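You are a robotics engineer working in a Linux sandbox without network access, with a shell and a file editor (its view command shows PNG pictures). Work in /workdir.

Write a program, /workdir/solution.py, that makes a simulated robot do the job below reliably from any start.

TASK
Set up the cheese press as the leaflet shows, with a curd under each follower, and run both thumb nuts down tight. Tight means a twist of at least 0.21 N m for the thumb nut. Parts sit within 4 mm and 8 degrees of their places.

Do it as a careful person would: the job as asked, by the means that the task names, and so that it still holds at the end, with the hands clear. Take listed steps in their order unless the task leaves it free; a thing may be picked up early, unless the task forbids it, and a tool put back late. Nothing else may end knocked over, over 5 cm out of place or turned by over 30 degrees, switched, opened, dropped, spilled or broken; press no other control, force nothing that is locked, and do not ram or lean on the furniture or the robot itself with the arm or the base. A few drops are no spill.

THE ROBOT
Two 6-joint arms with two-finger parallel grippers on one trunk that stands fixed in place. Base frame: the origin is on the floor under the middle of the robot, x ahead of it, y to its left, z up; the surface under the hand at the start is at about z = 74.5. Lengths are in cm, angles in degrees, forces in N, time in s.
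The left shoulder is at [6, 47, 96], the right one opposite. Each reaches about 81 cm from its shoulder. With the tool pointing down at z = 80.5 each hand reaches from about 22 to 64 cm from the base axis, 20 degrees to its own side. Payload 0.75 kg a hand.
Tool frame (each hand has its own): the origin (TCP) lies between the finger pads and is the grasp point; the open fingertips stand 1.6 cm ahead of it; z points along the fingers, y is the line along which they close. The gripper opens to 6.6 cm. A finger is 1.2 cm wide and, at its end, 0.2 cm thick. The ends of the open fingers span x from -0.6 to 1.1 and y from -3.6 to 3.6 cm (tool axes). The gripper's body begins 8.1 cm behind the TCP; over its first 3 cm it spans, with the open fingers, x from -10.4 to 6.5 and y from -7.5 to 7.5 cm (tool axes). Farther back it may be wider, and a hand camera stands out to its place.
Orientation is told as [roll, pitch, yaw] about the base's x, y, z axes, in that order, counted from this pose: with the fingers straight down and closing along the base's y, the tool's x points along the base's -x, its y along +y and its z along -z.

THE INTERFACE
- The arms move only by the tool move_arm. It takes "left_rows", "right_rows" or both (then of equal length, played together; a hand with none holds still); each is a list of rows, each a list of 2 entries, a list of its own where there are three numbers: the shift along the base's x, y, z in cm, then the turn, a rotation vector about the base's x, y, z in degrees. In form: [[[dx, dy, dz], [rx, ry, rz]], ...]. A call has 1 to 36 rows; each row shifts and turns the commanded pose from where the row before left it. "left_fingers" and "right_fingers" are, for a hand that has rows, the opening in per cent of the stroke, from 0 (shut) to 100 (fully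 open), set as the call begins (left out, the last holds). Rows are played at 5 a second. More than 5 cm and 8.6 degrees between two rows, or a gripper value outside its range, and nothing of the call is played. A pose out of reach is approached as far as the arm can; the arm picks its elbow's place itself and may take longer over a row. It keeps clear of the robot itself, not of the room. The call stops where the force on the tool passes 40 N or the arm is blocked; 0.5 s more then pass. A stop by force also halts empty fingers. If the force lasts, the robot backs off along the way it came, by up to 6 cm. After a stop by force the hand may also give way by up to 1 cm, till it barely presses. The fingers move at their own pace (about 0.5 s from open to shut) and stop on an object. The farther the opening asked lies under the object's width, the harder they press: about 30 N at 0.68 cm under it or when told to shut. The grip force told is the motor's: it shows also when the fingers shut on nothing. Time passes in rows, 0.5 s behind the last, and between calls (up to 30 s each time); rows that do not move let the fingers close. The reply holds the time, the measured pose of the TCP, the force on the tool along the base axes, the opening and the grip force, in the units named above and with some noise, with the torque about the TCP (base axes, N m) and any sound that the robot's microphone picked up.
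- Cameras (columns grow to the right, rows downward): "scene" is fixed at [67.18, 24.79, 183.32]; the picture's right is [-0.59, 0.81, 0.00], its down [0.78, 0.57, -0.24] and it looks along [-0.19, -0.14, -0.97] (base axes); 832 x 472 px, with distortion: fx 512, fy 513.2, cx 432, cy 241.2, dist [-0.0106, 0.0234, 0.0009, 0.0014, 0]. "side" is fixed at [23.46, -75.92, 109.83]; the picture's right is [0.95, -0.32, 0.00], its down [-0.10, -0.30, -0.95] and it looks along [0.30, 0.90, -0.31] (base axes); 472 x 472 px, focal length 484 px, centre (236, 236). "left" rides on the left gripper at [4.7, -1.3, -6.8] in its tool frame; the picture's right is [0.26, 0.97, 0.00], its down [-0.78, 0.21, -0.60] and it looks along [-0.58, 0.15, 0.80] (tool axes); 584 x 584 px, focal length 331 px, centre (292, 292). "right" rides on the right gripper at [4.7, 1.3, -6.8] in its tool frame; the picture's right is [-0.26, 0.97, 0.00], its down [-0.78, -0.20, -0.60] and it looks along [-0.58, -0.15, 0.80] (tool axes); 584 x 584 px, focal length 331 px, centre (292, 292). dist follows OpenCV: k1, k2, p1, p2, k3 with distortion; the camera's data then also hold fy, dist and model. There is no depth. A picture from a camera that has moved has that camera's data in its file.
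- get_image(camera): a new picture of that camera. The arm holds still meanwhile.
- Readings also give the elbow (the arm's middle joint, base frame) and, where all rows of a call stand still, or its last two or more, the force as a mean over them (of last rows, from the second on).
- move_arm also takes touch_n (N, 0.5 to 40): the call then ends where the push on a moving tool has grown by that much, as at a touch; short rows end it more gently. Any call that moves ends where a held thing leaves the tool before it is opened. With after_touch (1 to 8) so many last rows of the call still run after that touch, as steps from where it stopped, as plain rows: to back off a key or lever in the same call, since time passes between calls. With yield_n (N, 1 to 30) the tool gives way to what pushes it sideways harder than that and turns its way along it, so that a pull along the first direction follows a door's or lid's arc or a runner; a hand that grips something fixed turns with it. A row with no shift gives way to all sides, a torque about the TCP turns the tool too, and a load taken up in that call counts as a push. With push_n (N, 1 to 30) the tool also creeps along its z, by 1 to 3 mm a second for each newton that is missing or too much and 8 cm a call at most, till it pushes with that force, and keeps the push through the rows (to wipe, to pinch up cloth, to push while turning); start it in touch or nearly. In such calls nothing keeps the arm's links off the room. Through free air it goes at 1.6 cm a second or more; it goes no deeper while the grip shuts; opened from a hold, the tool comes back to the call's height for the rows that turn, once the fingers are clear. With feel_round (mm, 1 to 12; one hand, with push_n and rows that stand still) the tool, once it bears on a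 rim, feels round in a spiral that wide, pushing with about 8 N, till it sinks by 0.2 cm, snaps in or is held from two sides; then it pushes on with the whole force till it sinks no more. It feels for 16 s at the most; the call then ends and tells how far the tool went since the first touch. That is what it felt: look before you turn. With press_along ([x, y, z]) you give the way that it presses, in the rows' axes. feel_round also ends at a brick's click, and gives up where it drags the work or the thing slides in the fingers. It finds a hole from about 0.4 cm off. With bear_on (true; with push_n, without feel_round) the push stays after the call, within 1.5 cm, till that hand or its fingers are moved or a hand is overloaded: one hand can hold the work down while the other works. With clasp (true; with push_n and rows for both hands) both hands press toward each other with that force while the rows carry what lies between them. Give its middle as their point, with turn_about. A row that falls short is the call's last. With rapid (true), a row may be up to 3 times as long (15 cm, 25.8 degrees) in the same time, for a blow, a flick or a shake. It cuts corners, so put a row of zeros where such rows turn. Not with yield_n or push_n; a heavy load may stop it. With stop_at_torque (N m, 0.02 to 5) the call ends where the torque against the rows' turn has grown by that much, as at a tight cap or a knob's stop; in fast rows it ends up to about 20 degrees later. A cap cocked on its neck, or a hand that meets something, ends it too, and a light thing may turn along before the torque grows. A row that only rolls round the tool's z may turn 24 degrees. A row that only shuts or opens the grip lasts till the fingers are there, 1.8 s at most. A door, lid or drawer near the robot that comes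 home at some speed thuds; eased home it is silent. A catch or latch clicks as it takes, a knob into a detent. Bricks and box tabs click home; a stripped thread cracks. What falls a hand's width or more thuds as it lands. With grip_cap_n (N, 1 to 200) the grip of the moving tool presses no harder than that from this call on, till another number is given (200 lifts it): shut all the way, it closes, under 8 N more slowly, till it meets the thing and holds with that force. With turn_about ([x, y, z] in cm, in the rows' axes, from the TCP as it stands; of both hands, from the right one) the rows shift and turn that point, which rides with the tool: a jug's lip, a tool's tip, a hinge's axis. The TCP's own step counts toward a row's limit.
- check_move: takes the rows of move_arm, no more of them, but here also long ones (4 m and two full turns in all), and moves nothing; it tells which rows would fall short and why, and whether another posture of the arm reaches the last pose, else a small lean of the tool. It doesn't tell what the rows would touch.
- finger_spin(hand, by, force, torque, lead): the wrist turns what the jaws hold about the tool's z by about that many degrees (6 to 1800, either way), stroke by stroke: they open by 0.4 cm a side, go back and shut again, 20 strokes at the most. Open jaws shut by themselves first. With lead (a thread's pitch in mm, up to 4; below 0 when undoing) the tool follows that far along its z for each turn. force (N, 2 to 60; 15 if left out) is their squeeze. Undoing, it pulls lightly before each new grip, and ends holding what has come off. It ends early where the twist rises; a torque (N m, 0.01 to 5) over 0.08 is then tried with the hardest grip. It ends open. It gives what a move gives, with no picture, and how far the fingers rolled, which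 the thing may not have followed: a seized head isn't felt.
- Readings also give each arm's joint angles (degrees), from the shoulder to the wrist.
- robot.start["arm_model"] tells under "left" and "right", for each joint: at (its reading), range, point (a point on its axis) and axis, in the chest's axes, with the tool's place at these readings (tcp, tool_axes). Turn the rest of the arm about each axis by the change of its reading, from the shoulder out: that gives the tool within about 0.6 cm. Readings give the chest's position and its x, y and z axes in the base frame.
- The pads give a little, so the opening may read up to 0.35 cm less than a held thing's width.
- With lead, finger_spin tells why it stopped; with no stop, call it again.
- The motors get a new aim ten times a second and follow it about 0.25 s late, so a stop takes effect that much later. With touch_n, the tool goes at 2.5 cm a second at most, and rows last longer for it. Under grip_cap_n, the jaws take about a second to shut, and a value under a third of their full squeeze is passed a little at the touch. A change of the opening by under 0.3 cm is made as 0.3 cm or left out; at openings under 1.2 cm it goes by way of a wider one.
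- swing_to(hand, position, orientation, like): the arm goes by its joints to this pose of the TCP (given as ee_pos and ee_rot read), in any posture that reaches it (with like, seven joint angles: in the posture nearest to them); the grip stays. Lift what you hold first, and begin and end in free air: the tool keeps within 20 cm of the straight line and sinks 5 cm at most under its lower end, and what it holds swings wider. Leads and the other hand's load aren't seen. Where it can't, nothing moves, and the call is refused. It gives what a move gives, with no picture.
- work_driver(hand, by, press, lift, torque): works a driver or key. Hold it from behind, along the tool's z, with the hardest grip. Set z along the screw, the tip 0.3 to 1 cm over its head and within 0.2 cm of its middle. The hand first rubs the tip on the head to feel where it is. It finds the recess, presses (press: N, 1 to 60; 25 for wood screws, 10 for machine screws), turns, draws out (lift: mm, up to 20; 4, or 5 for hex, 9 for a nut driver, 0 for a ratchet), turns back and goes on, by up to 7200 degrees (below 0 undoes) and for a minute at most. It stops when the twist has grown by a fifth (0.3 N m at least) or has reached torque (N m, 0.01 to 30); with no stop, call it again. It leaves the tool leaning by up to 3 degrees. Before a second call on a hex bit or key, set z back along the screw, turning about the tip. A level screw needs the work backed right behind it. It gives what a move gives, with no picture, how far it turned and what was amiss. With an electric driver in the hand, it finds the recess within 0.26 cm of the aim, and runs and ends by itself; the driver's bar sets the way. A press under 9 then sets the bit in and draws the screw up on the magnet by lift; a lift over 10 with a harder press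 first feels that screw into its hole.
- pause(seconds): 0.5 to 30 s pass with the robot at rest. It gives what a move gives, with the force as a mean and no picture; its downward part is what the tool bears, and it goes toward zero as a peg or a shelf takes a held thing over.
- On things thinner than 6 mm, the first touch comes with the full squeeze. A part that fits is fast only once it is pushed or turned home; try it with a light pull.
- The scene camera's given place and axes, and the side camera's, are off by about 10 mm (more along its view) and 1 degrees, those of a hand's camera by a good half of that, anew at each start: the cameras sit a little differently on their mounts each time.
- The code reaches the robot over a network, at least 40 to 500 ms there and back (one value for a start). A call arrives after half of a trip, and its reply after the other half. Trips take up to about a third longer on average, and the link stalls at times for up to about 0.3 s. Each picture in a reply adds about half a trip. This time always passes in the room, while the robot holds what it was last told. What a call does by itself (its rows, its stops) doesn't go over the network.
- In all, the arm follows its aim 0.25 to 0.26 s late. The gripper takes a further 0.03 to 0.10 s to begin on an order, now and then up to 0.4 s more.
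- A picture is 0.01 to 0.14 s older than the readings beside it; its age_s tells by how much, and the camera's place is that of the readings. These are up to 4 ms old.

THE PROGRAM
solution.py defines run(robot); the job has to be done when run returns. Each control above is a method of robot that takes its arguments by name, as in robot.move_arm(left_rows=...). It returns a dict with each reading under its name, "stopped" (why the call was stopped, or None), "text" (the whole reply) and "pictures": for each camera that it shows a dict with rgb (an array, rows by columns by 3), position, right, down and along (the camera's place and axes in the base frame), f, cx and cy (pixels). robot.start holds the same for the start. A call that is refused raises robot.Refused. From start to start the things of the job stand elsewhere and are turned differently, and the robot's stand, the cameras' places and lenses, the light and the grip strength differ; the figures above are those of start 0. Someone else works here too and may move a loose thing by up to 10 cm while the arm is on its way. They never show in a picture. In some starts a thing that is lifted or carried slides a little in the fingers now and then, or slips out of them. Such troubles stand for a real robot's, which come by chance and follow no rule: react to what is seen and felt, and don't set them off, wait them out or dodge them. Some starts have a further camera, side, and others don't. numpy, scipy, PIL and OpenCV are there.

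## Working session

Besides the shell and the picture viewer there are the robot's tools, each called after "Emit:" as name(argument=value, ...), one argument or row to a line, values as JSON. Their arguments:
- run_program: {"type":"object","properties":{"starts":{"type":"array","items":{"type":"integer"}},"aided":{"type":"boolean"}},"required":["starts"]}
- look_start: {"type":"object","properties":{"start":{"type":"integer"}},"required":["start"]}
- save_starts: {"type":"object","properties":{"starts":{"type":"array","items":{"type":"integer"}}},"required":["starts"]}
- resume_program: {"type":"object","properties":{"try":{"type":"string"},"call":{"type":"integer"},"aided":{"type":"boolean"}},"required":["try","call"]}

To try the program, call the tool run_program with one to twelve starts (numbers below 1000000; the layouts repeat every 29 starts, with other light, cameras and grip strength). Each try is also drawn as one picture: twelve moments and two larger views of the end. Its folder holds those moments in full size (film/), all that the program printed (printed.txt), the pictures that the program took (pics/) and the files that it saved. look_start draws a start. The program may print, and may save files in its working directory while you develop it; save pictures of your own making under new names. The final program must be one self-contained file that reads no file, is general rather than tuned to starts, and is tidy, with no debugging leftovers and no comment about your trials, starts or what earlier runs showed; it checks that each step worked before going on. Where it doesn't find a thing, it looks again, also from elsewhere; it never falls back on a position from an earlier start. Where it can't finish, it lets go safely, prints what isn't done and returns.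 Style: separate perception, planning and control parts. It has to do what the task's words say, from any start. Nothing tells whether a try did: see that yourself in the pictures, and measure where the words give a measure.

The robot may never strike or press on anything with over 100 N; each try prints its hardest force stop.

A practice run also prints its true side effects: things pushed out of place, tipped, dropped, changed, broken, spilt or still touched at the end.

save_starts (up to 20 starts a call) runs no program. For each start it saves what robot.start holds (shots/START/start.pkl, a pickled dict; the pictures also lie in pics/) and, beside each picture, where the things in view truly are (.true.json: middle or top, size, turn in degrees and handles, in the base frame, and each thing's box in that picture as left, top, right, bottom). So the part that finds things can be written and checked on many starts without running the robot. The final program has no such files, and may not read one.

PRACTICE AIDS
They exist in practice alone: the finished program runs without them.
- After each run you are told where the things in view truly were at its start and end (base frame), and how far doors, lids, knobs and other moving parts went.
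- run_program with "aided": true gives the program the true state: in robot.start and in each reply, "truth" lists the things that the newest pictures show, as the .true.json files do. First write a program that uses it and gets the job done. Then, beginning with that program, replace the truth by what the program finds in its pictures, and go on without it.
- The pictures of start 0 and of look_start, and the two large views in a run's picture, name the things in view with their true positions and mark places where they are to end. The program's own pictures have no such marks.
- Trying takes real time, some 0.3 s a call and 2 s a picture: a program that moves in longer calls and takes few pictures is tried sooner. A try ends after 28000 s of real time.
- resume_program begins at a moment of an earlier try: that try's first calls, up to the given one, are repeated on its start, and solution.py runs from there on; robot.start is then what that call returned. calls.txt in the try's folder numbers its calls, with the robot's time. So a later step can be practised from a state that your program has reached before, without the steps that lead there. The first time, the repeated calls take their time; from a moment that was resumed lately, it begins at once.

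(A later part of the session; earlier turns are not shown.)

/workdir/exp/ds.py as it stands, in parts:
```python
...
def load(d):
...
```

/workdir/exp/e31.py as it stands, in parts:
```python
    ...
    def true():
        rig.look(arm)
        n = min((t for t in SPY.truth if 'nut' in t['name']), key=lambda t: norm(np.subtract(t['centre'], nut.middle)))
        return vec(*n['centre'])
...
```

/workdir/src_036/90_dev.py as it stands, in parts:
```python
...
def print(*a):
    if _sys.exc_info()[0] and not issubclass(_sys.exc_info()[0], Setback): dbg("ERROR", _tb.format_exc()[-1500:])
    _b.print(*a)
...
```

```bash
cd /workdir; cat src/30_search.py src/50_control.py
```

```text
def tone(rgb):
    """Colours as red over green, green over blue and brightness, all as logarithms."""
    return np.log(rgb.astype(np.float32) + 8) @ np.float32([[1, 0, 1 / 3], [-1, 1, 1 / 3], [0, -1, 1 / 3]])


def trust_map(view):
    """For each pixel, how well it shows the table: 0 behind the fingers and far away."""
    pixels = np.stack(np.meshgrid(*[(np.arange(73) + 0.5) * side / 73 for side in view.size]), -1).reshape(-1, 2)
    rays = unit(np.c_[(pixels - view.centre) / view.f, np.ones(len(pixels))]) @ view.camera.R.T
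    trust = np.clip(2.5 * (-rays[:, 2] - 0.4), 0, 1) * ~view.behind_fingers(view.camera.p + 30 * rays)
    trust = cv2.erode(np.float32(trust).reshape(73, 73), np.ones((3, 3)))
    return cv2.resize(trust, view.rgb.shape[1::-1])


class Relief:
    """The edges and tones of many views, gathered in layers of cells over the table.

    Only what truly lies in a cell looks alike from all sides, so only that adds up there.
    """

    CELL, LAYER, LAYERS = 0.25, 0.5, 17
    CORNER, SIZE = vec(16, -68, TABLE_Z), (264, 544)

    def __init__(self, views):
        sums = np.zeros((self.LAYERS, *self.SIZE[::-1], 6), np.float32)
        for view in views:
            image = np.dstack([cv2.GaussianBlur(view.rgb.astype(np.float32), (0, 0), 1.1), trust_map(view)])
            for k, layer in enumerate(sums):
                flat = view.flatten(image, self.CORNER + Z * k * self.LAYER, self.CELL, self.SIZE)
                trust = cv2.erode(flat[..., 3], np.ones((3, 3)))
                left, top, width, height = cv2.boundingRect(np.uint8(trust > 0))
                if width > 2 and height > 2:
                    window = np.s_[top:top + height, left:left + width]
                    layer[window] += self.evidence(flat[window][..., :3]) * trust[window][..., None]
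        self.seen = sums[2, ..., 5].copy()
        self.tones = sums[..., 2:5] / (sums[..., 5:] + 1e-6)
        self.edges = np.array([[cv2.GaussianBlur(layer[..., i] / (layer[..., 5] + 0.7), (0, 0), 0.7) for i in (0, 1)] for layer in sums])

    @staticmethod
    def evidence(rgb):
        """For each cell: its edge as cosine and sine of twice its direction, its tone, and 1."""
        seamless = cv2.morphologyEx(rgb, cv2.MORPH_CLOSE, np.ones((3, 3)))
        dx, dy = (cv2.Sobel(seamless, -1, *order, scale=0.25) for order in ((1, 0), (0, 1)))
        xx, yy, xy = (np.einsum("...c,...c->...", a, b) for a, b in ((dx, dx), (dy, dy), (dx, dy)))
        strength = xx + yy + 25.0 ** 2
        return np.dstack([(yy - xx) / strength, -2 * xy / strength, tone(rgb), np.ones_like(xx)])

    def table(self):
        """The outline of the table's top, as far as its tone is seen."""
        tones, seen = cv2.blur(self.tones[0], (7, 7)), self.seen > 0.7
        usual = np.median(tones[seen & (tones[..., 0] > np.median(tones[seen][:, 0]))], axis=0)
        alike = cv2.morphologyEx(np.uint8(seen & (norm((tones - usual) / (0.17, 0.22, 0.6)) < 1)), cv2.MORPH_OPEN, np.ones((9, 9)))
        _, patch_of, sizes, _ = cv2.connectedComponentsWithStats(alike)
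        large = sizes[:, cv2.CC_STAT_AREA] > 0.25 * sizes[1:, cv2.CC_STAT_AREA].max()
        return ConvexHull(np.argwhere(large[patch_of] & (alike > 0))[:, ::-1] * self.CELL + self.CORNER[:2])

    def outline_scores(self, kind, pose):
        """For each cell, how well the edges agree with a part at pose, shifted there.

        Edges along it and across it must both agree, so that the table's seams cannot pass for a part.
        """
        eye = Z * (TABLE_Z + 200)
        points, tangents = kind.shape.edges(pose.local(eye))
        points, tangents = pose(points), tangents @ pose.R.T
        keep = np.flatnonzero(~Thing(kind, pose).hides(eye, points) & (points[:, 2] < TABLE_Z + self.LAYER * (self.LAYERS - 1)))
        cells = np.rint((points - Z * TABLE_Z) / (self.CELL, self.CELL, self.LAYER)).astype(int)
        lengthwise = np.abs(tangents[keep] @ pose.R[:, 0]) > 0.7
        (width, height), scores = self.SIZE, np.zeros((2, *self.SIZE[::-1]), np.float32)
        for score, group in zip(scores, (keep[lengthwise], keep[~lengthwise])):
            group = group[::len(group) // 45 + 1]
            for (i, j, k), (x, y, _) in zip(cells[group], tangents[group].tolist()):
                edges = self.edges[max(k, 0), :, max(j, 0):height + min(j, 0), max(i, 0):width + min(i, 0)]
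                score[max(-j, 0):height + min(-j, 0), max(-i, 0):width + min(-i, 0)] += (x * x - y * y) * edges[0] + 2 * x * y * edges[1]
            score /= len(group) + 1
        return 0.75 * scores.min(0) + 0.25 * scores.max(0)

    def darkness(self, kind, pose, layer):
        """For each cell, how much darker than its surroundings a part at pose would be there."""
        cells = np.int32(np.rint(pose(kind.shape.skin)[:, :2] / self.CELL))
        half = np.abs(cells).max() + 7
        inside = cv2.fillConvexPoly(np.zeros((2 * half + 1,) * 2, np.float32), cv2.convexHull(cells + half), 1)
        round_it = cv2.dilate(inside, np.ones((13, 13))) - cv2.dilate(inside, np.ones((3, 3)))
        return cv2.filter2D(self.tones[layer, ..., 2], -1, round_it / round_it.sum() - inside / inside.sum())

    def holes(self, pose):
        """For each cell, how clearly both holes of a bar at pose would show there as dark spots."""
        brightness = self.tones[int((pose.p[2] + BAR.shape.height - TABLE_Z) / self.LAYER + 0.5), ..., 2]
        spots = cv2.dilate(cv2.blur(brightness, (9, 9)) - cv2.blur(brightness, (3, 3)), np.ones((3, 3))) * (self.seen > 2)
        step = np.rint(ROD_X * pose.R[:2, 0] / self.CELL).astype(int)
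        return np.clip(np.minimum(*(np.roll(spots, end * step, (1, 0)) for end in ENDS)), 0, 0.5)

    def proposals(self, kind, known):
        """Poses for a part of this kind at different places, away from the known things, the likeliest first."""
        taken = np.zeros(self.SIZE[::-1], np.uint8)
        for thing in known:
            if thing.kind is not BOARD or kind is BOARD:
                cells = (thing.pose(thing.shape.skin) - self.CORNER)[:, :2] / self.CELL
                cv2.fillConvexPoly(taken, cv2.convexHull(np.int32(cells)), 1)
        barred = cv2.dilate(taken, np.ones((7, 7))) + 0.15 * np.maximum(2 - self.seen, 0)
        best, which = np.full(taken.shape, -9, np.float32), np.zeros(taken.shape, int)
        poses, penalties = kind.resting_poses(), {}
        for k, pose in enumerate(poses):
            layer = int((pose(kind.core)[2] - TABLE_Z) / self.LAYER + 0.5)
            if layer not in penalties:
                misses = norm((cv2.blur(self.tones[layer], (5, 5)) - np.float32(kind.tone)) / np.float32(kind.spread))
                penalties[layer] = 0.02 * np.minimum(misses, 5) ** 2 + barred
            scores = self.outline_scores(kind, pose) - penalties[layer] - 0.03 * (pose.tilt > 10)
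            if kind in (BAR, SPRING, NUT):
                scores += 0.6 * np.minimum(self.darkness(kind, pose, layer), 0.5)
            if kind is BAR:
                scores += 0.4 * self.holes(pose)
            which[scores > best] = k
            best = np.maximum(best, scores)
        while True:
            _, score, _, cell = cv2.minMaxLoc(best)
            if score < -0.1:
                return
            yield poses[which[cell[::-1]]].shifted(self.CORNER * (1, 1, 0) + self.CELL * vec(*cell, 0))
            cv2.circle(best, cell, 8, -9, -1)


FELT, GLIMPSED, SEEN, SURE, PLAIN = 0.14, 0.2, 0.3, 0.45, 0.55


def best_views(views, thing, count=6):
    """The views that show most of a thing from nearest."""
    points = thing.pose(thing.shape.skin[::len(thing.shape.skin) // 25 + 1])
    worth = [view.shows(points).mean() / norm(view.camera.p - thing.middle) for view in views]
    return [views[i] for i in np.argsort(worth)[::-1][:count] if worth[i] > 0.3 * max(worth)]


def polish(kind, pose, views, others, doubt=0.6, patience=10, guess=None):
    """Fits a part from a pose and from many round it, since edges that lie close can mislead a fit."""
    def worth(entry):
        return entry[1] - (guess.surprise(entry[0]) if guess else 0)

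    best = fit(kind, pose, views, others, doubt, guess)
    x, y, z = extent = np.ptp(kind.shape.skin, axis=0)
    turn, shift = np.minimum(16, 100 / vec(max(y, z), max(x, z), max(x, y))), np.where(extent >= extent.max(), 0.7, 0.35)
    dice, idle = np.random.default_rng(len(views)), 0
    while idle < (patience if best[1] > 0.62 else 2.5 * patience):
        change = dice.normal(0, [*shift, *turn]) * (dice.random(6) < 0.55) * (0.4 if guess else 1.2)
        start = best[0] @ Pose(change[:3]).turned(change[3:], kind.shape.middle)
        trial = fit(kind, start, views, others, 0.15 if guess else 0.5, guess)
        idle = 0 if worth(trial) > worth(best) + 0.02 else idle + 1
        best = max(best, trial, key=worth)
    return best


def straighten(kind, pose, support, views, others):
    """Stands a fitted part level, unless the views clearly tell of a tilt."""
    middle = kind.shape.middle
    if pose.tilt < 15:
        R = swing(pose.axis, Z) @ pose.R
        guess = Guess(Pose(pose(middle) - R @ middle, R), 0.5, (0.2, 0.2, 8), middle)
        straight = polish(kind, guess.pose, views, others, 0.4, 2, guess)
        if straight[1] > support - 0.05:
            return straight[0], min(straight[1], support)
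    return pose, support


def plausible(thing, known):
    """Whether a thing rests on the table or on another without cutting into any."""
    gaps = [thing.pose(thing.shape.skin)[:, 2].min() - TABLE_Z, *map(thing.gap, known)]
    return -0.45 < min(gaps) < (1.2 if thing.kind is BAR else 0.7)


def other_ways(kind, pose):
    """Other poses in which a part may lie at the same place."""
    middle = pose(kind.shape.middle)
    if kind.period < OBLONG:
        return [Pose(middle - R @ kind.shape.middle, R) for R in kind.attitudes()]
    leans = np.minimum(22, 140 / np.ptp(kind.shape.skin, axis=0)[[1, 0, 2]])
    poses = [level_pose(pose.p, pose.yaw) @ Pose().turned(leans * (a, b, 0), kind.shape.middle)
             for a in (-1, 0, 1) for b in (-1, 0, 1)]
    poses = [way.shifted(Z * (TABLE_Z + lift - way(kind.shape.skin)[:, 2].min())) for way in poses for lift in (0, 0.9)]
    return poses + [pose.turned(Z * turn).shifted(aside * pose.R[:, 1]) for aside in (-1.3, 0, 1.3) for turn in (-6, 0, 6)]


def identify(kind, pose, views, known):
    """The thing of this kind that fits the views best near a pose, however it is turned there."""
    thing, loose = Thing(kind, pose), kind in PARTS
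    views = best_views(views, thing)
    fits = [fit(kind, pose, views, known, 0.7)]
    if loose and fits[0][1] < SURE:
        fits += [fit(kind, way, views, known, 0.7) for way in other_ways(kind, pose)]
    pose, support = max(fits, key=lambda entry: entry[1])
    thing.pose, thing.support = polish(kind, pose, views, known, patience=8 if loose and support > 0.2 else 2)
    if loose and thing.support > SEEN:
        pose, thing.support = straighten(kind, kind.squared(thing.pose), thing.support, views, known)
        thing.pose = kind.squared(pose)
    return thing if thing.support > SEEN and len(views) > 1 and plausible(thing, known) else None


def search(kind, count, views, relief, known):
    """Up to count things of a kind that the views show apart from the known ones."""
    found = []
    for pose in itertools.islice(relief.proposals(kind, known), count + 7):
        sure = [thing for thing in found if thing.support > SURE]
        if len(sure) >= count:
            break
        if all(thing.distance(pose(kind.shape.middle)) > 1 for thing in sure):
            found += filter(None, [identify(kind, pose, views, known)])
        found.sort(key=lambda thing: -thing.support)
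        found = [a for k, a in enumerate(found) if all(norm(a.middle - b.middle) > a.shape.radius for b in found[:k])]
    return found[:count]


def fittings(boards, bar):
    """What is fixed on the boards: the rests on the one by the bar, pins on the other."""
    boards = sorted(boards, key=lambda board: norm(board.middle - bar.middle))
    return [Thing(kind, BOARD.nearest(board.pose, level_pose(0 * Z, -90))) for kind, board in zip((RESTS, PINS), boards)]


def candidates(kind, guess, views, others, fixed):
    """Fits of a known part. Unless it is fixed in the press, it is also sought in poses that the guess does not expect."""
    fits = [polish(kind, guess.pose, views, others, guess.doubt, 3, guess)]
    for variant in guess.variants() if fits[0][1] < PLAIN else ():
        pose = fit(kind, variant.pose, views, others, guess.doubt / 2, variant)[0]
        fits.append(fit(kind, pose, views, others, 0.05, guess))
    if not fixed:
        pose = kind.nearest(polish(kind, guess.pose, views, others, 0.7, 3)[0], guess.pose)
        fits.append(fit(kind, pose, views, others, 0.05, Guess(pose, 0.1, 1, guess.pivot)))
    return fits


def refit(kind, guess, views, others, need, fixed=False):
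    """The pose of a known part as the views show it, or None if none finds the support that it needs."""
    fits = [(pose, support, guess.surprise(pose)) for pose, support in candidates(kind, guess, views, others, fixed)]
    worth = {pose: support - surprise for pose, support, surprise in fits if support > need + 0.4 * surprise}
    return max(worth, key=worth.get, default=None)


def confirm(thing, views, things, need):
    """A thing's pose if it is about where it was, else None."""
    others = [other for other in things if other is not thing]
    return refit(thing.kind, Guess.resting(thing, 0.6), best_views(views, thing), others, need)


def find_press_again(scene, press, views, relief):
    """Measures the base and what is seated on it as one, wherever they are now. Tells whether they are found."""
    whole = Thing(Kind("press", 1, Assembly(press.parts()), OBLONG, flat=True), press.base.pose)
    others = scene.without(*press.parts()).things
    pose = confirm(whole, views, others, SEEN)
    for found in [] if pose else search(whole.kind, 1, views, relief, others):
        pose = BASE.nearest(found.pose, whole.pose)
    if pose:
        press.move_to(pose)
    return bool(pose)


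def review(scene, press, views, relief, need):
    """Brings the parts in the scene and in the press up to date with the views.

    What has been seated counts as seated till it is seen somewhere else.
    """
    for thing in [thing for thing in scene.without(*press.parts()).things if thing.kind in PARTS]:
        thing.pose = confirm(thing, views, scene.things, need)
        if not thing.pose:
            scene.things.remove(thing)
    for kind in scene.lacks():
        scene.things += search(kind, kind.count - len(scene.of(kind)), views, relief, scene.things)
    for seat in filter(press.shows, reversed(press.seats)):
        pose = confirm(seat.part, views, scene.things, SURE)
        for found in [] if pose else search(seat.kind, 1, views, relief, scene.things):
            pose = found.pose if found.support > PLAIN else None
        if pose and not seat.holds(pose):
            seat.part.pose, seat.part = pose, None
    for seat in itertools.takewhile(lambda seat: seat.host.part, press.vacant()):
        if seat.kind in scene.lacks() and (pose := confirm(Thing(seat.kind, seat.pose), views, scene.things, need)):
            scene.things.append(Thing(seat.kind, pose))
        seat.part = next((thing for thing in scene.of(seat.kind) if seat.holds(thing.pose)), None)


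# ======================================================================================
# CONTROL: the arms, and the skills made of their moves
# ======================================================================================

class Arm:
    """One arm: what it reads, where it truly is, and the commands that its friction asks for."""

    FRICTION = np.array([(0.17, 0.25, 0.0, 0.2, 0.1, 0.2), (-0.12, -0.7, -0.6, -0.15, -0.15, -0.1)])
    FRICTION_BY_LOAD = np.array([(0, -0.55, 0, 0, 0, 0), (0, -1.85, 0, 0, 0, 0)])
    SHOULDER, ROLL_END = np.eye(6)[1], 160

    def __init__(self, hand, start):
        self.hand = hand
        self.kinematics = Kinematics((6, 47 if hand == "left" else -47, 96))
        self.load = self.hold = None
        self.read(start)
        self.command = self.kinematics.pose(self.told)
        self.eye = HandEye(self.kinematics, self.command.inverse() @ told_camera(start["pictures"][hand]))
        self.friction = self.FRICTION.copy()

    def read(self, reply):
        R = Rotation.from_euler("xyz", reply[self.hand + "_ee_rot"], degrees=True).as_matrix()
        self.opening = reply[self.hand + "_width"]
        self.stand_at(self.kinematics.joints(Pose(reply[self.hand + "_ee_pos"], R @ Hand.DOWN)))

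    def stand_at(self, told):
        self.told = told
        if self.load:
            self.load.pose = self.tool @ self.hold.inverse()

    @property
    def tool(self):
        return self.eye.tool(self.told)

    def leads(self, q):
        """How far the command must be from each joint at q to turn it up, and to turn it down."""
        return self.friction + self.FRICTION_BY_LOAD * Kinematics.leverage(q)

    def resting_leads(self, q):
        """The leads between which the joints stay at q."""
        up, down = self.leads(q)
        return (up + down) / 2 + np.outer(ENDS, np.abs(up - down) / 8)

    def commands(self, path):
        """Commands for a path of joint readings, in which each joint that moves is led by its friction.

        Returns the poses, the joint angles of the last one, and a pose in which the arm then rests.
        """
        lead = np.clip(self.kinematics.joints(self.command) - self.told, *self.resting_leads(self.told))
        poses = []
        for before, q in zip([self.told] + path, path):
            lead = np.select((q - before > 0.01, q - before < -0.01), self.leads(q), lead)
            poses.append(self.kinematics.pose(q + lead))
        return poses, q + lead, self.kinematics.pose(q + np.clip(lead, *self.resting_leads(q)))

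    def rows(self, poses):
        rows = []
        for pose in poses:
            shift, turn = pose.p - self.command.p, rotation_vector(pose.R @ self.command.R.T)
            parts = int(max(norm(shift) / 4.9, norm(turn) / 8.4)) + 1
            rows += [[(shift / parts).tolist(), (turn / parts).tolist()]] * parts
            self.command = pose
        return rows

    def learn_friction(self, before, way, aim):
        """Takes the lag that a free move has left behind its aim as the lead of the next."""
        ways = np.outer((1, -1), way)
        errors, moved = aim - self.told - self.leads(self.told), (self.told - before) * np.sign(way) > 0.1
        self.friction += np.where(ways > 0.01, 0.5, 0.3) * np.sum(errors * (moved & (ways > 0.01)), axis=0)
        self.friction += errors * (~moved & (ways > 0.08) & (errors * way > 0))

    def line(self, goal, step=2.5):
        """Joint readings along a straight way that starts and ends gently."""
        return [self.eye.told_joints(self.tool.toward(goal, share)) for share in eased(span(self.tool, goal) / step)]

    def through(self, stations, step):
        """Joint readings along a route, slowing down at each of its stations."""
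        return [a + share * (b - a) for a, b in zip(stations, stations[1:])
                for share in eased(max(span(self.eye.tool(a), self.eye.tool(b)), np.abs(b - a).max() / 2.2) / step)]

    def miss(self, q, goal, points):
        """How far points of the tool and its attitude are off at q. Up and down count less."""
        tool = self.eye.tool(q)
        sinking = unit(self.eye.tool(q + self.SHOULDER)(points) - tool(points))
        off = tool(points) - goal(points)
        off -= 0.7 * sinking * np.sum(off * sinking, axis=1, keepdims=True)
        return np.r_[off.ravel() / len(points) ** 0.5, 0.025 * rotation_vector(tool.R @ goal.R.T)]

    def nudge(self, goal, points):
        """The step toward a near goal that promises most, given that each joint that moves lands a little off."""
        now = self.miss(self.told, goal, points)
        slopes = np.array([(self.miss(self.told + 0.1 * e, goal, points) - now) / 0.1 for e in np.eye(6)]).T
        options = []
        for chosen in itertools.product((0, 1), repeat=6):
            J = slopes * chosen
            step = -np.linalg.solve(J.T @ J + 1e-4 * np.eye(6), J.T @ now)
            options.append((np.sum((now + J @ step) ** 2) + np.sum((0.11 * J) ** 2) + 2e-4 * sum(chosen), step))
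        return min(options, key=lambda option: option[0])[1]


def eased(length):
    """Shares of a way, length steps long at full speed, that starts and ends gently."""
    shares = np.linspace(0, 1, int(1.25 * length) + 3)[1:]
    return 0.5 * shares + 0.5 * shares ** 2 * (3 - 2 * shares)


class Rig:
    """Both arms and the calls to the robot."""

    STILL = [[0, 0, 0], [0, 0, 0]]

    def __init__(self, robot):
        self.robot, self.reply = robot, robot.start
        self.arms = [Arm(hand, robot.start) for hand in HANDS]
        self.eyes = [arm.eye for arm in self.arms]

    def call(self, name, **arguments):
        self.reply = getattr(self.robot, name)(**arguments)
        for arm in self.arms:
            arm.read(self.reply)
        return self.reply

    def play(self, paths, free=True, **options):
        """Moves arms along paths of joint readings; free says that they end touching nothing."""
        before, aims, rows = {arm: arm.told for arm in paths}, {}, {}
        if any(flips([arm.told, *path]) for arm, path in paths.items()):
            raise Setback("a wrist would have to swing round")
        for arm, path in paths.items():
            poses, aims[arm], resting = arm.commands(path)
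            rows[arm] = arm.rows(poses + poses[-1:] * 2 + [resting])
        length = max(len(own) for own in rows.values())
        for first in range(0, length, 36):
            part = {arm.hand + "_rows": (own + [self.STILL] * (length - len(own)))[first:first + 36] for arm, own in rows.items()}
            reply = self.call("move_arm", **part, **options)
            if reply["stopped"] or any("out of reach" in name for name in reply):
                self.anchor(*paths)
                raise Setback(f"a move was {reply['stopped'] or 'out of reach'}")
        for arm, path in paths.items() if free else ():
            if np.abs(path[-1] - arm.told).max() > 6:
                self.anchor(arm)
                raise Setback(f"the {arm.hand} arm has not got where it was sent")
            last_leg = path[-1] - ([before[arm]] + path)[max(0, len(path) - 4)]
            arm.learn_friction(before[arm], np.where(last_leg * (path[-1] - before[arm]) > 0, last_leg, 0), aims[arm])

    def anchor(self, *arms):
        """Names the commanded pose outright, as rows only tell its changes and a stop loses track of it."""
        for arm in arms:
            arm.command = arm.kinematics.pose(arm.told + arm.leads(arm.told).mean(0))
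            angles = Rotation.from_matrix(arm.command.R @ Hand.DOWN).as_euler("xyz", degrees=True)
            try:
                self.call("swing_to", hand=arm.hand, position=arm.command.p.tolist(), orientation=angles.tolist(),
                          like=self.reply[arm.hand + "_joint angles"])
            except self.robot.Refused:
                arm.command = arm.kinematics.pose(arm.told)

    def roll(self, arm, by, opening, force=200, pace=23.5, **options):
        """Sets the fingers, then turns the hand about its axis, by pace in a row. Returns the twist against the turn."""
        count, axis = int(abs(by) / pace) + 1, arm.command.axis
        rows = [self.STILL] + [[[0, 0, 0], (axis * by / count).tolist()]] * count
        arm.command = arm.command.turned(axis * by)
        self.call("move_arm", **{arm.hand + "_rows": rows, arm.hand + "_fingers": 100 * opening / Hand.OPEN}, grip_cap_n=force, **options)
        return -np.sign(by) * (axis @ self.reply[arm.hand + "_moment"])

    def move(self, arm, goal, step=2.0, **options):
        self.play({arm: arm.line(goal, step)}, **options)

    def settle(self, arm, goal, points, tolerance):
        """Nudges an arm until points of its tool are where they would be at the goal."""
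        for leniency in np.linspace(1, 1.6, 12):
            step = arm.nudge(goal, points)
            if norm(arm.miss(arm.told, goal, points)[:-3]) < leniency * tolerance or not step.any():
                break
            self.play({arm: [arm.told + step]})

    def press(self, arm, fall):
        """Lowers an arm by its shoulder alone, so that no other joint leaves its place."""
        rate = arm.tool.p[2] - arm.eye.tool(arm.told + Arm.SHOULDER).p[2]
        self.play({arm: [arm.told + share * fall / rate * Arm.SHOULDER for share in (0.25, 0.5, 0.75, 1)]}, free=False)

    def fingers(self, arms, opening, force=200):
        """Sets the opening of the hands; 0 shuts them with that force."""
        arguments = {arm.hand + "_rows": [self.STILL] for arm in arms}
        arguments.update({arm.hand + "_fingers": float(min(100 * opening / Hand.OPEN, 100)) for arm in arms})
        self.call("move_arm", **arguments, grip_cap_n=force)

    def look(self, arm):
        view = View(self.robot.get_image(camera=arm.hand)["pictures"][arm.hand], arm.eye, arm.opening)
        arm.stand_at(view.joints)
        return view
```

```bash
cd /workdir; cat src/25_fit.py; ls runs | tail -40; ls exp
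```

```text
class Thing:
    """A part of some kind at a pose."""

    def __init__(self, kind, pose):
        self.kind, self.shape, self.pose = kind, kind.shape, pose

    @property
    def middle(self):
        return self.pose(self.shape.middle)

    def distance(self, points):
        return self.shape.distance(self.pose.local(points))

    def gap(self, other):
        """How far apart two things are; negative if they cut into each other."""
        return min(a.distance(b.pose(b.shape.skin)).min() for a, b in ((self, other), (other, self)))

    def hides(self, eye, points, flare=0.0):
        """Which points lie behind this thing for the eye, or within an angle, flare (radians), of its outline."""
        rays = unit(eye - points)
        passing = np.einsum("ni,ni->n", self.middle - points, rays)
        near = np.flatnonzero(norm(points + np.maximum(passing, 0)[:, None] * rays - self.middle) < self.shape.radius)
        hidden = np.zeros(len(points), bool)
        if len(near):
            first = np.maximum(passing[near] - self.shape.radius, 0.12)
            last = np.minimum(passing[near] + self.shape.radius, norm(eye - points[near]))
            steps = first[:, None] + np.maximum(last - first, 0)[:, None] * np.linspace(0, 1, 28) ** 1.5
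            gaps = self.distance(points[near, None] + steps[..., None] * rays[near, None])
            hidden[near] = np.any(gaps < flare * np.minimum(steps, 9) - 0.025, axis=1)
        return hidden


def visible_edges(view, thing, others):
    """The thing's edge points and tangents, in its own frame, that the view shows."""
    points, tangents = thing.shape.edges(thing.pose.local(view.camera.p))
    world = thing.pose(points)
    keep = np.flatnonzero(view.shows(world))
    for blocker in [thing, *others, *view.held]:
        keep = keep[~blocker.hides(view.camera.p, world[keep], 0.03 * (blocker is not thing))]
    return points[keep], tangents[keep]


def find_edges(view, pixels, tangents, reach):
    """For each pixel, how far along its normal the likeliest edge lies, and how clear it is (0 to 1)."""
    normals = tangents[:, ::-1] * [1, -1]
    offsets = np.arange(-int(2 * reach) - 2, int(2 * reach) + 3)
    line = pixels[:, None] + offsets[:, None] * normals[:, None]
    places = np.concatenate([line + along * tangents[:, None] for along in (-1.3, 0, 1.3)]).astype(np.float32)
    colours = cv2.remap(view.rgb, places, None, cv2.INTER_LINEAR, borderMode=cv2.BORDER_REPLICATE)
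    colours = colours.reshape(3, len(pixels), -1, 3).mean(0, dtype=np.float32)
    slope = norm(colours[:, 2:] - colours[:, :-2])
    before, here, after = slope[:, :-2], slope[:, 1:-1], slope[:, 2:]
    places = offsets[2:-2] + 0.5 * (after - before) / np.maximum(2 * here - before - after, 1e-3)
    clear = np.where((here >= before) & (here >= after), here ** 2 / (here ** 2 + 35.0 ** 2), 0)
    best = np.argmax(clear * np.exp(-0.5 * (np.clip(places, -50, 50) / reach) ** 2), axis=1)
    rows = np.arange(len(pixels))
    return np.where(clear[rows, best] > 0, places[rows, best], 0), clear[rows, best], normals


COMPASS = np.array([rotation(Z * yaw) @ X for yaw in range(0, 180, 30)])


class Guess:
    """A pose that is expected, and how far a point of the part, the pivot, may shift and turn from it along some axes."""

    def __init__(self, pose, shift, turn, pivot, axes=np.eye(3)):
        self.pose, self.pivot, self.doubt = pose, pivot, 2 * np.max(shift)
        self.scale = np.kron(np.eye(2), axes.T) / np.r_[np.ones(3) * shift, np.ones(3) * turn][:, None]

    @classmethod
    def vague(cls, kind, pose, doubt):
        """For a part that may lie anyhow near a pose."""
        turn = np.degrees(doubt / kind.shape.radius)
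        if kind.flat:
            return cls(level_pose([*pose.p[:2], TABLE_Z], pose.yaw), (doubt, doubt, 0.25), (0.4, 0.4, turn), kind.shape.middle)
        return cls(pose, doubt, turn, kind.shape.middle)

    @classmethod
    def resting(cls, thing, doubt):
        """For a thing that stands where it was seen or put, give or take doubt."""
        turn = min(np.degrees(doubt / 2 / thing.shape.radius), 4)
        tilt = 0.25 if thing.kind.flat else min(turn, 2)
        return cls(thing.pose, (doubt / 2, doubt / 2, min(doubt / 2, 0.15)), (tilt, tilt, turn), thing.shape.middle)

    @classmethod
    def held(cls, thing, tool):
        """For a thing between the pads, along which it may slide and turn. They also square a pan's wall and a nut's lobes."""
        across = tool.R[:, 1]
        along = unit(np.cross(across, thing.pose.axis))
        turn = (5 if thing.kind is PAN else 1.5, 2, 8 if thing.kind is NUT else 1)
        return cls(thing.pose, (0.15, 0.08, 0.15), turn, thing.pose.local(tool.p), np.c_[along, across, np.cross(along, across)])

    def variants(self):
        """Guesses round this one, each off in one way."""
        changes = 1.5 * np.linalg.inv(self.scale).T
        for change in (*changes, *-changes):
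            variant = copy.copy(self)
            variant.pose = self.pose.turned(change[3:], self.pose(self.pivot)).shifted(change[:3])
            yield variant

    def departure(self, pose):
        return self.scale @ np.r_[pose(self.pivot) - self.pose(self.pivot), rotation_vector(pose.R @ self.pose.R.T)]

    def surprise(self, pose):
        """How much more support a pose needs than the expected one."""
        return min(0.03 * np.log1p(self.departure(pose) ** 2).sum(), 0.28)


def fit(kind, pose, views, others=(), doubt=0.8, guess=None):
    """Moves a part until its edges lie on those of the pictures.

    doubt is how far off it may be at first. Returns the pose and its support: the share of its
    edges that the pictures bear out, for the direction of edges where that is least. With a
    guess, which draws the part toward it, a direction without any edges does not count.
    """
    prior = guess or Guess.vague(kind, pose, 2 * doubt + 0.4)
    reaches = np.geomspace(doubt, 0.03, 4 + int(2.2 * np.log2(doubt / 0.03)))
    for step, reach in enumerate(reaches):
        if step % 4 == 0:
            seen = [(view, *visible_edges(view, Thing(kind, pose), others)) for view in views]
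            seen = [entry for entry in seen if len(entry[1]) > 3]
        if not seen:
            return pose, 0.0
        pivot, slopes, misses, weights, agree = pose(prior.pivot), [], [], [], []
        for view, points, tangents in seen:
            world = pose(points)
            pixels, *nudged = view.project(world + 0.01 * np.r_[[0 * X], np.eye(3)][:, None])
            gradient = (np.stack(nudged, -1) - pixels[..., None]) / 0.01
            pixels_per_cm = view.f[0] / np.median(norm(world - view.camera.p))
            width = np.clip(reach * pixels_per_cm, 1.0, 14)
            miss, clear, normals = find_edges(view, pixels, unit(np.einsum("nij,nj->ni", gradient, tangents @ pose.R.T)), width)
            push = np.einsum("ni,nij->nj", normals, gradient)
            slopes.append(np.c_[push, np.radians(np.cross(world - pivot, push))] / width)
            misses.append(miss / width)
            weights.append(clear)
            agree.append(clear * np.exp(-0.5 * (miss / max(1.2, 0.04 * pixels_per_cm)) ** 2))
        slopes, misses, weights, agree = np.vstack(slopes), *map(np.concatenate, (misses, weights, agree))
        stiffness, change = (1 + len(misses) / 25) * prior.scale.T, np.zeros(6)
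        for _ in range(3):
            trust = weights / (1 + ((misses - slopes @ change) / 0.7) ** 2) ** 2
            change = np.linalg.solve((slopes.T * trust) @ slopes + stiffness @ prior.scale,
                                     slopes.T @ (trust * misses) - stiffness @ prior.departure(pose))
        pose = pose.turned(change[3:], pivot).shifted(change[:3])
    ways, unseen = (unit(slopes[:, :3]) @ COMPASS.T) ** 4, 0.02 * len(agree) + 2
    support = ((agree @ ways + unseen * agree.mean() * bool(guess)) / (ways.sum(0) + unseen)).min()
    return pose, support * min(len(agree) / 12, 1)
031_start5
031_start8
031_start9
032_start12
033_start0
033_start15
033_start16
033_start17
033_start2
033_start22
033_start23
033_start26
033_start27
033_start5
033_start8
033_start9
035_start30
035_start32
035_start33
035_start46
035_start47
035_start48
035_start49
035_start50
035_start53
035_start54
035_start56
035_start57
036_start104
036_start64
036_start65
036_start68
036_start69
036_start71
036_start72
036_start77
036_start84
036_start85
036_start87
036_start89
a1.py
a10.py
a11.py
a12.py
a13.py
a14.py
a15.py
a16.py
a2.py
a3.py
a4.py
a5.py
a6.py
a7.py
a8.py
a9.py
b1.py
b10.py
b11.py
b2.py
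b3.py
b4.py
b5.py
b6.py
b7.py
b8.py
b9.py
c1.py
c2.py
c3.py
c4.py
c5.py
c6.py
c7.py
c8.py
c9.py
cal.py
cal_old.py
cal_v2.py
ctx.sh
cu.py
d1.py
d2.py
d3.py
d4.py
d5.py
d6.py
d7.py
d8.py
dim.py
ds.py
e1.py
e10.py
e11.py
e2.py
e3.py
e30.py
e31.py
e4.py
e5.py
e6.py
e7.py
e8.py
e9.py
ed.py
ev.py
f1.py
f2.py
f3.py
f4.py
f5.py
fin.py
k1.py
kin.py
lg.py
lib.py
lint.py
pl.py
q1.py
ref.py
rp.py
rq.py
sfm.py
sum.sh
sv.py
t1.py
t2.py
t3.py
t4.py
t5.py
t6.py
t7.py
tr.py
tune.py
```

```bash
cd /workdir; export OMP_NUM_THREADS=1; cat exp/tr.py 2>/dev/null | head -30; cat tr.py; python - <<'E'
import json,glob
for s in range(29):
    fs=sorted(glob.glob(f'shots/{s}/**/*scene*.true.json',recursive=True))
    d=json.load(open(fs[0]))
    things=d if isinstance(d,list) else d.get('things',d)
    if s==0: print(things if len(str(things))<3000 else str(things)[:3000])
    break
E
```

```text
"""python exp/tr.py RUN a b name... : truth of things in the pictures of calls a..b, when it changes"""
import pickle,sys,numpy as np
st,log=pickle.load(open('/workdir/runs/%s/log.pkl'%sys.argv[1],'rb')); last={}
for i in range(int(sys.argv[2]),min(int(sys.argv[3]),len(log))+1):
    n,k,o=log[i-1]
    if n=='get_image':
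        for name in sys.argv[4:]:
            T=[(t.get('middle',t.get('centre')),t.get('yaw'),t.get('tilt')) for t in o.get('truth') or [] if name in t['name']]
            if T and T!=last.get(name): print(i,k['camera'],name,T); last[name]=T
import json,glob
def truth(s):
    out=[];
    for c in ('scene','side','left','right'):
        try: d=json.load(open(f'/workdir/shots/{s}/pics/000_{c}.true.json'))
        except FileNotFoundError: continue
        for t in d['things']:
            if not any(o['name']==t['name'] and o['centre']==t['centre'] for o in out): out.append(t)
    return out
[{'name': 'cheese press base', 'centre': [44.9, 11.2, 83.3], 'size': [23.5, 13.0, 17.6], 'yaw': 101.0, 'tilt': 0, 'foot_top_z': [74.5, 92.1], 'box': [371, 201, 498, 302]}, {'name': 'whey pan', 'centre': [66.7, 45.7, 76.3], 'size': [15.6, 9.0, 1.6], 'yaw': 103.0, 'tilt': 0, 'foot_top_z': [75.5, 77.1], 'box': [468, 405, 558, 482]}, {'name': 'cheese mold', 'centre': [47.8, 52.1, 78.5], 'size': [6.2, 6.2, 6.0], 'yaw': -107.0, 'tilt': 0, 'foot_top_z': [75.5, 81.5], 'box': [576, 364, 617, 398]}, {'name': 'cheese curd', 'centre': [54.2, -10.2, 77.5], 'size': [5.3, 5.3, 4.0], 'yaw': -85.0, 'tilt': 0, 'foot_top_z': [75.5, 79.5], 'box': [313, 211, 340, 239]}, {'name': 'follower', 'centre': [36.8, -17.6, 77.3], 'size': [5.5, 5.5, 4.5], 'yaw': 173.0, 'tilt': 15, 'foot_top_z': [74.3, 80.3], 'box': [339, 134, 363, 161]}, {'name': 'cheese mold', 'centre': [60.1, 28.6, 78.5], 'size': [6.2, 6.2, 6.0], 'yaw': -52.0, 'tilt': 0, 'foot_top_z': [75.5, 81.5], 'box': [445, 343, 478, 377]}, {'name': 'cheese curd', 'centre': [55.0, -19.2, 77.5], 'size': [5.3, 5.3, 4.0], 'yaw': -85.0, 'tilt': 0, 'foot_top_z': [75.5, 79.5], 'box': [277, 190, 306, 218]}, {'name': 'follower', 'centre': [41.3, -8.2, 77.7], 'size':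 [5.5, 5.5, 4.5], 'yaw': -61.0, 'tilt': 0, 'foot_top_z': [75.5, 80.0], 'box': [360, 174, 385, 199]}, {'name': 'press bar', 'centre': [63.2, -17.9, 77.1], 'size': [23.5, 3.4, 1.6], 'yaw': -85.0, 'tilt': 0, 'foot_top_z': [76.3, 77.9], 'box': [221, 203, 323, 274]}, {'name': 'press spring', 'centre': [48.5, 31.5, 77.0], 'size': [2.0, 2.0, 3.0], 'yaw': 86.0, 'tilt': 0, 'foot_top_z': [75.5, 78.5], 'box': [500, 316, 511, 326]}, {'name': 'press spring', 'centre': [42.7, 27.6, 77.0], 'size': [2.0, 2.0, 3.0], 'yaw': -178.0, 'tilt': 0, 'foot_top_z': [75.5, 78.5], 'box': [500, 281, 511, 293]}, {'name': 'thumb nut', 'centre': [57.5, -26.4, 76.3], 'size': [3.2, 3.2, 1.6], 'yaw': 131.0, 'tilt': 0, 'foot_top_z': [75.5, 77.1], 'box': [252, 189, 267, 204]}, {'name': 'thumb nut', 'centre': [41.6, -28.9, 76.3], 'size': [3.2, 3.2, 1.6], 'yaw': 155.0, 'tilt': 0, 'foot_top_z': [75.5, 77.1], 'box': [291, 128, 306, 143]}, {'name': 'second cheese press parts board', 'centre': [53.0, -18.8, 75.4], 'size': [27.0, 28.0, 1.8], 'yaw': -85.0, 'tilt': 0, 'foot_top_z': [74.5, 76.3], 'box': [213, 122, 388, 287]}]
```

```bash
cd /workdir; cat exp/q1.py; cat exp/rp.py; cat exp/rq.py; cat exp/sum.sh; cat exp/ctx.sh; cat runs/036_start84/printed.txt; ls runs/036_start84 runs/036_start84/film
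```

```text
from rp import *
np.set_printoptions(precision=2,suppress=True)
for r,a,b in (('035_start57',425,439),('035_start49',539,552)):
    j=unp(rdir(r)+'/ck_%d.pkl'%a); k=unp(rdir(r)+'/ck_%d.pkl'%b)
    sc=j.worker.scene; eyes=j.rig.eyes; seat=j.worker.press.vacant()[0]
    loose=[t for t in sc.without(*j.worker.press.parts()).things if t.kind is seat.kind]
    ch=[find_takes(sc,eyes,t) for t in loose]
    print([(round(180-t.hold.tilt),round(t.cost,1),'LR'[eyes.index(t.eye)]) for t in sorted(ch[0],key=lambda t:t.cost)])
    c=plan_carry(sc,eyes,ch,seat); print(r,'plan',c.cost,c.seat.pose.p,180-c.take.hold.tilt,c.take.hold.p)
    for t in sorted(ch[0],key=lambda t:t.cost):
        print('   lean %.0f'%(180-t.hold.tilt),'%.1f'%t.cost,'%.1f'%plan_direct(sc,[t],c.seat).cost,end=';')
    arm=k.rig.arms[1]; take=Take(0,arm.eye,arm.load,Pose(),arm.hold,0); sc2=k.worker.scene
    print('\n actual',arm.hold.p,plan_direct(sc2,[take],c.seat).cost)
    s=c.seat
    for turn in NUT.symmetries(flips=False):
        way=[(s.pose@turn@take.hold).shifted(Z*up) for up in np.linspace(s.release(take.hold),s.entry+HOVER,6)]
        away=[way[0].backed(x) for x in (2,4,LOOK_BACK)]
        print('   ',[round(strain(arm.eye,w),1) for w in (way[0],way[-1],away[-1])],sc2.without(take.thing).crowding(way+away,3.8))
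from ds import *
import S,glob
def _reg():
    reg={k:v for k,v in vars(S).items() if isinstance(v,(Kind,type)) and not k.startswith('_')}
    reg.update({k+'.shape':v.shape for k,v in reg.items() if isinstance(v,Kind)}); reg['SPY']=reg['REFUSED']=None
    return reg
def unp(f):
    reg=_reg()
    class U(pickle.Unpickler):
        def persistent_load(s,k): return reg[k]
    return U(open(f,'rb')).load()
def rdir(r): return glob.glob('/workdir/runs/%s*'%r)[0] if not r.startswith('/') else r
_order={}
def fill(r,v):
    if v.rgb is None:
        d=rdir(r)
        if d not in _order:
            log=pickle.load(open(d+'/log.pkl','rb'))[1]; idx=[i+1 for i,c in enumerate(log) if c[0]=='get_image']
            files=[f for f in sorted(glob.glob(d+'/pics/*.png'),key=lambda f:int(f.split('/')[-1].split('_')[0])) if not f.split('/')[-1].startswith('000')]
            _order[d]=dict(zip(idx,files[-len(idx):]))
        v.rgb=cv2.imread(_order[d][v.index])[...,::-1].copy()
    return v
def fits(r): return unp(rdir(r)+'/fits.pkl')
def get(r,i,F=None):
    kind,p0,p1,V,others,doubt,axis=(F or fits(r))[i]
    return kind,p0,p1,[fill(r,v) for v in V],others,doubt,axis
def full(v,things,others=(),scale=1.0):
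    im=cv2.resize(v.rgb,None,fx=scale,fy=scale,interpolation=cv2.INTER_CUBIC)
    for t,c in zip(things,((255,0,0),(0,255,0),(0,128,255))):
        for q in (v.project(t.pose(visible_edges(v,t,others)[0]))+.5)*scale-.5: cv2.circle(im,(int(q[0]*16),int(q[1]*16)),14,c,-1,cv2.LINE_AA,4)
    return im[::-1,::-1].copy()
if __name__=='__main__':
    r=sys.argv[1]; F=fits(r); ims=[]
    for a in sys.argv[2:]:
        kind,p0,p1,V,others,doubt,axis=get(r,int(a.strip('f')),F); v=V[-1]
        if a.endswith('f') or kind.shape.radius>8: im=full(v,[Thing(kind,p1),Thing(kind,p0)],others,.85)
        else:
            pts=[v.project(p(visible_edges(v,Thing(kind,p),others)[0])) for p in (p1,p0)]
            im=crop(v,p1(kind.shape.middle),kind.shape.radius*1.5,496,np.vstack(pts),[(255,0,0)]*len(pts[0])+[(0,255,0)]*len(pts[1]))
        cv2.putText(im,'%s %s'%(a,kind.name),(5,20),0,.6,(255,255,0),2); ims.append(im)
    sheet(ims,3)
View.held=[]
"""python exp/rq.py RUN:i RUN:if ...  overlays from several runs (f = full picture, z = zoom on the first rod top)"""
from rp import *
ims=[]; C={}
for a in sys.argv[1:]:
    r,i=a.split(':'); F=C.setdefault(r,fits(r))
    kind,p0,p1,V,others,doubt,axis=get(r,int(i.strip('fz')),F); v=V[-1]
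    if i.endswith('z'):
        c=min((p1([e*ROD_X,0,ROD_TOP]) for e in ENDS),key=lambda p:norm(p-v.tool.p))
        pts=[v.project(p(visible_edges(v,Thing(kind,p),others)[0])) for p in (p1,)]
        im=crop(v,c,2.5,496,np.vstack(pts),[(255,0,0)]*len(pts[0]))
    elif i.endswith('f') or kind.shape.radius>8: im=full(v,[Thing(kind,p1),Thing(kind,p0)],others,.85)
    else:
        pts=[v.project(p(visible_edges(v,Thing(kind,p),others)[0])) for p in (p1,p0)]
        im=crop(v,p1(kind.shape.middle),kind.shape.radius*1.5,496,np.vstack(pts),[(255,0,0)]*len(pts[0])+[(0,255,0)]*len(pts[1]))
    cv2.putText(im,'%s %s'%(a[-9:],kind.name),(5,20),0,.6,(255,255,0),2); ims.append(im)
sheet(ims,3)
#!/bin/bash
# exp/sum.sh RUN : the key lines of each dev.txt
for d in /workdir/runs/$1*; do echo "== $d"; grep -E "SETBACK|REACH|PUT |TIGHT|FAILED|real s|Error|calibrate" $d/dev.txt | sed -E 's/ p \[[^]]*\]//; s/ +/ /g' | cut -c1-${2:-110}; done
#!/bin/bash
# exp/ctx.sh RUN N : N lines before each setback
grep -v "stopped: None" /workdir/runs/$1/dev.txt | grep -B${2:-12} SETBACK | sed -E 's/ +/ /g' | cut -c1-170
Setback: the fingers have missed the bar
Setback: the bar is not where it was
Setback: no arm can bring a bar to its place
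Setback: no arm can bring a bar to its place
Setback: no arm can bring a bar to its place
Setback: no arm can bring a bar to its place
Setback: no arm can bring a bar to its place
Setback: no arm can bring a bar to its place
Setback: no arm can bring a bar to its place
Setback: no arm can bring a bar to its place
Setback: no arm can bring a bar to its place
Setback: no arm can bring a bar to its place
Not done: a bar is not in its place; a spring is not in its place; a spring is not in its place; a thumb nut is not in its place; a thumb nut is not in its place; the thumb nuts are not both known to be tight
runs/036_start84:
calls.txt
film
film.png
pics
printed.txt
solution.py

runs/036_start84/film:
00_0s.png
01_49s.png
02_136s.png
03_198s.png
04_281s.png
05_442s.png
06_614s.png
07_990s.png
08_1167s.png
09_1390s.png
10_1716s.png
11_1988s.png
```

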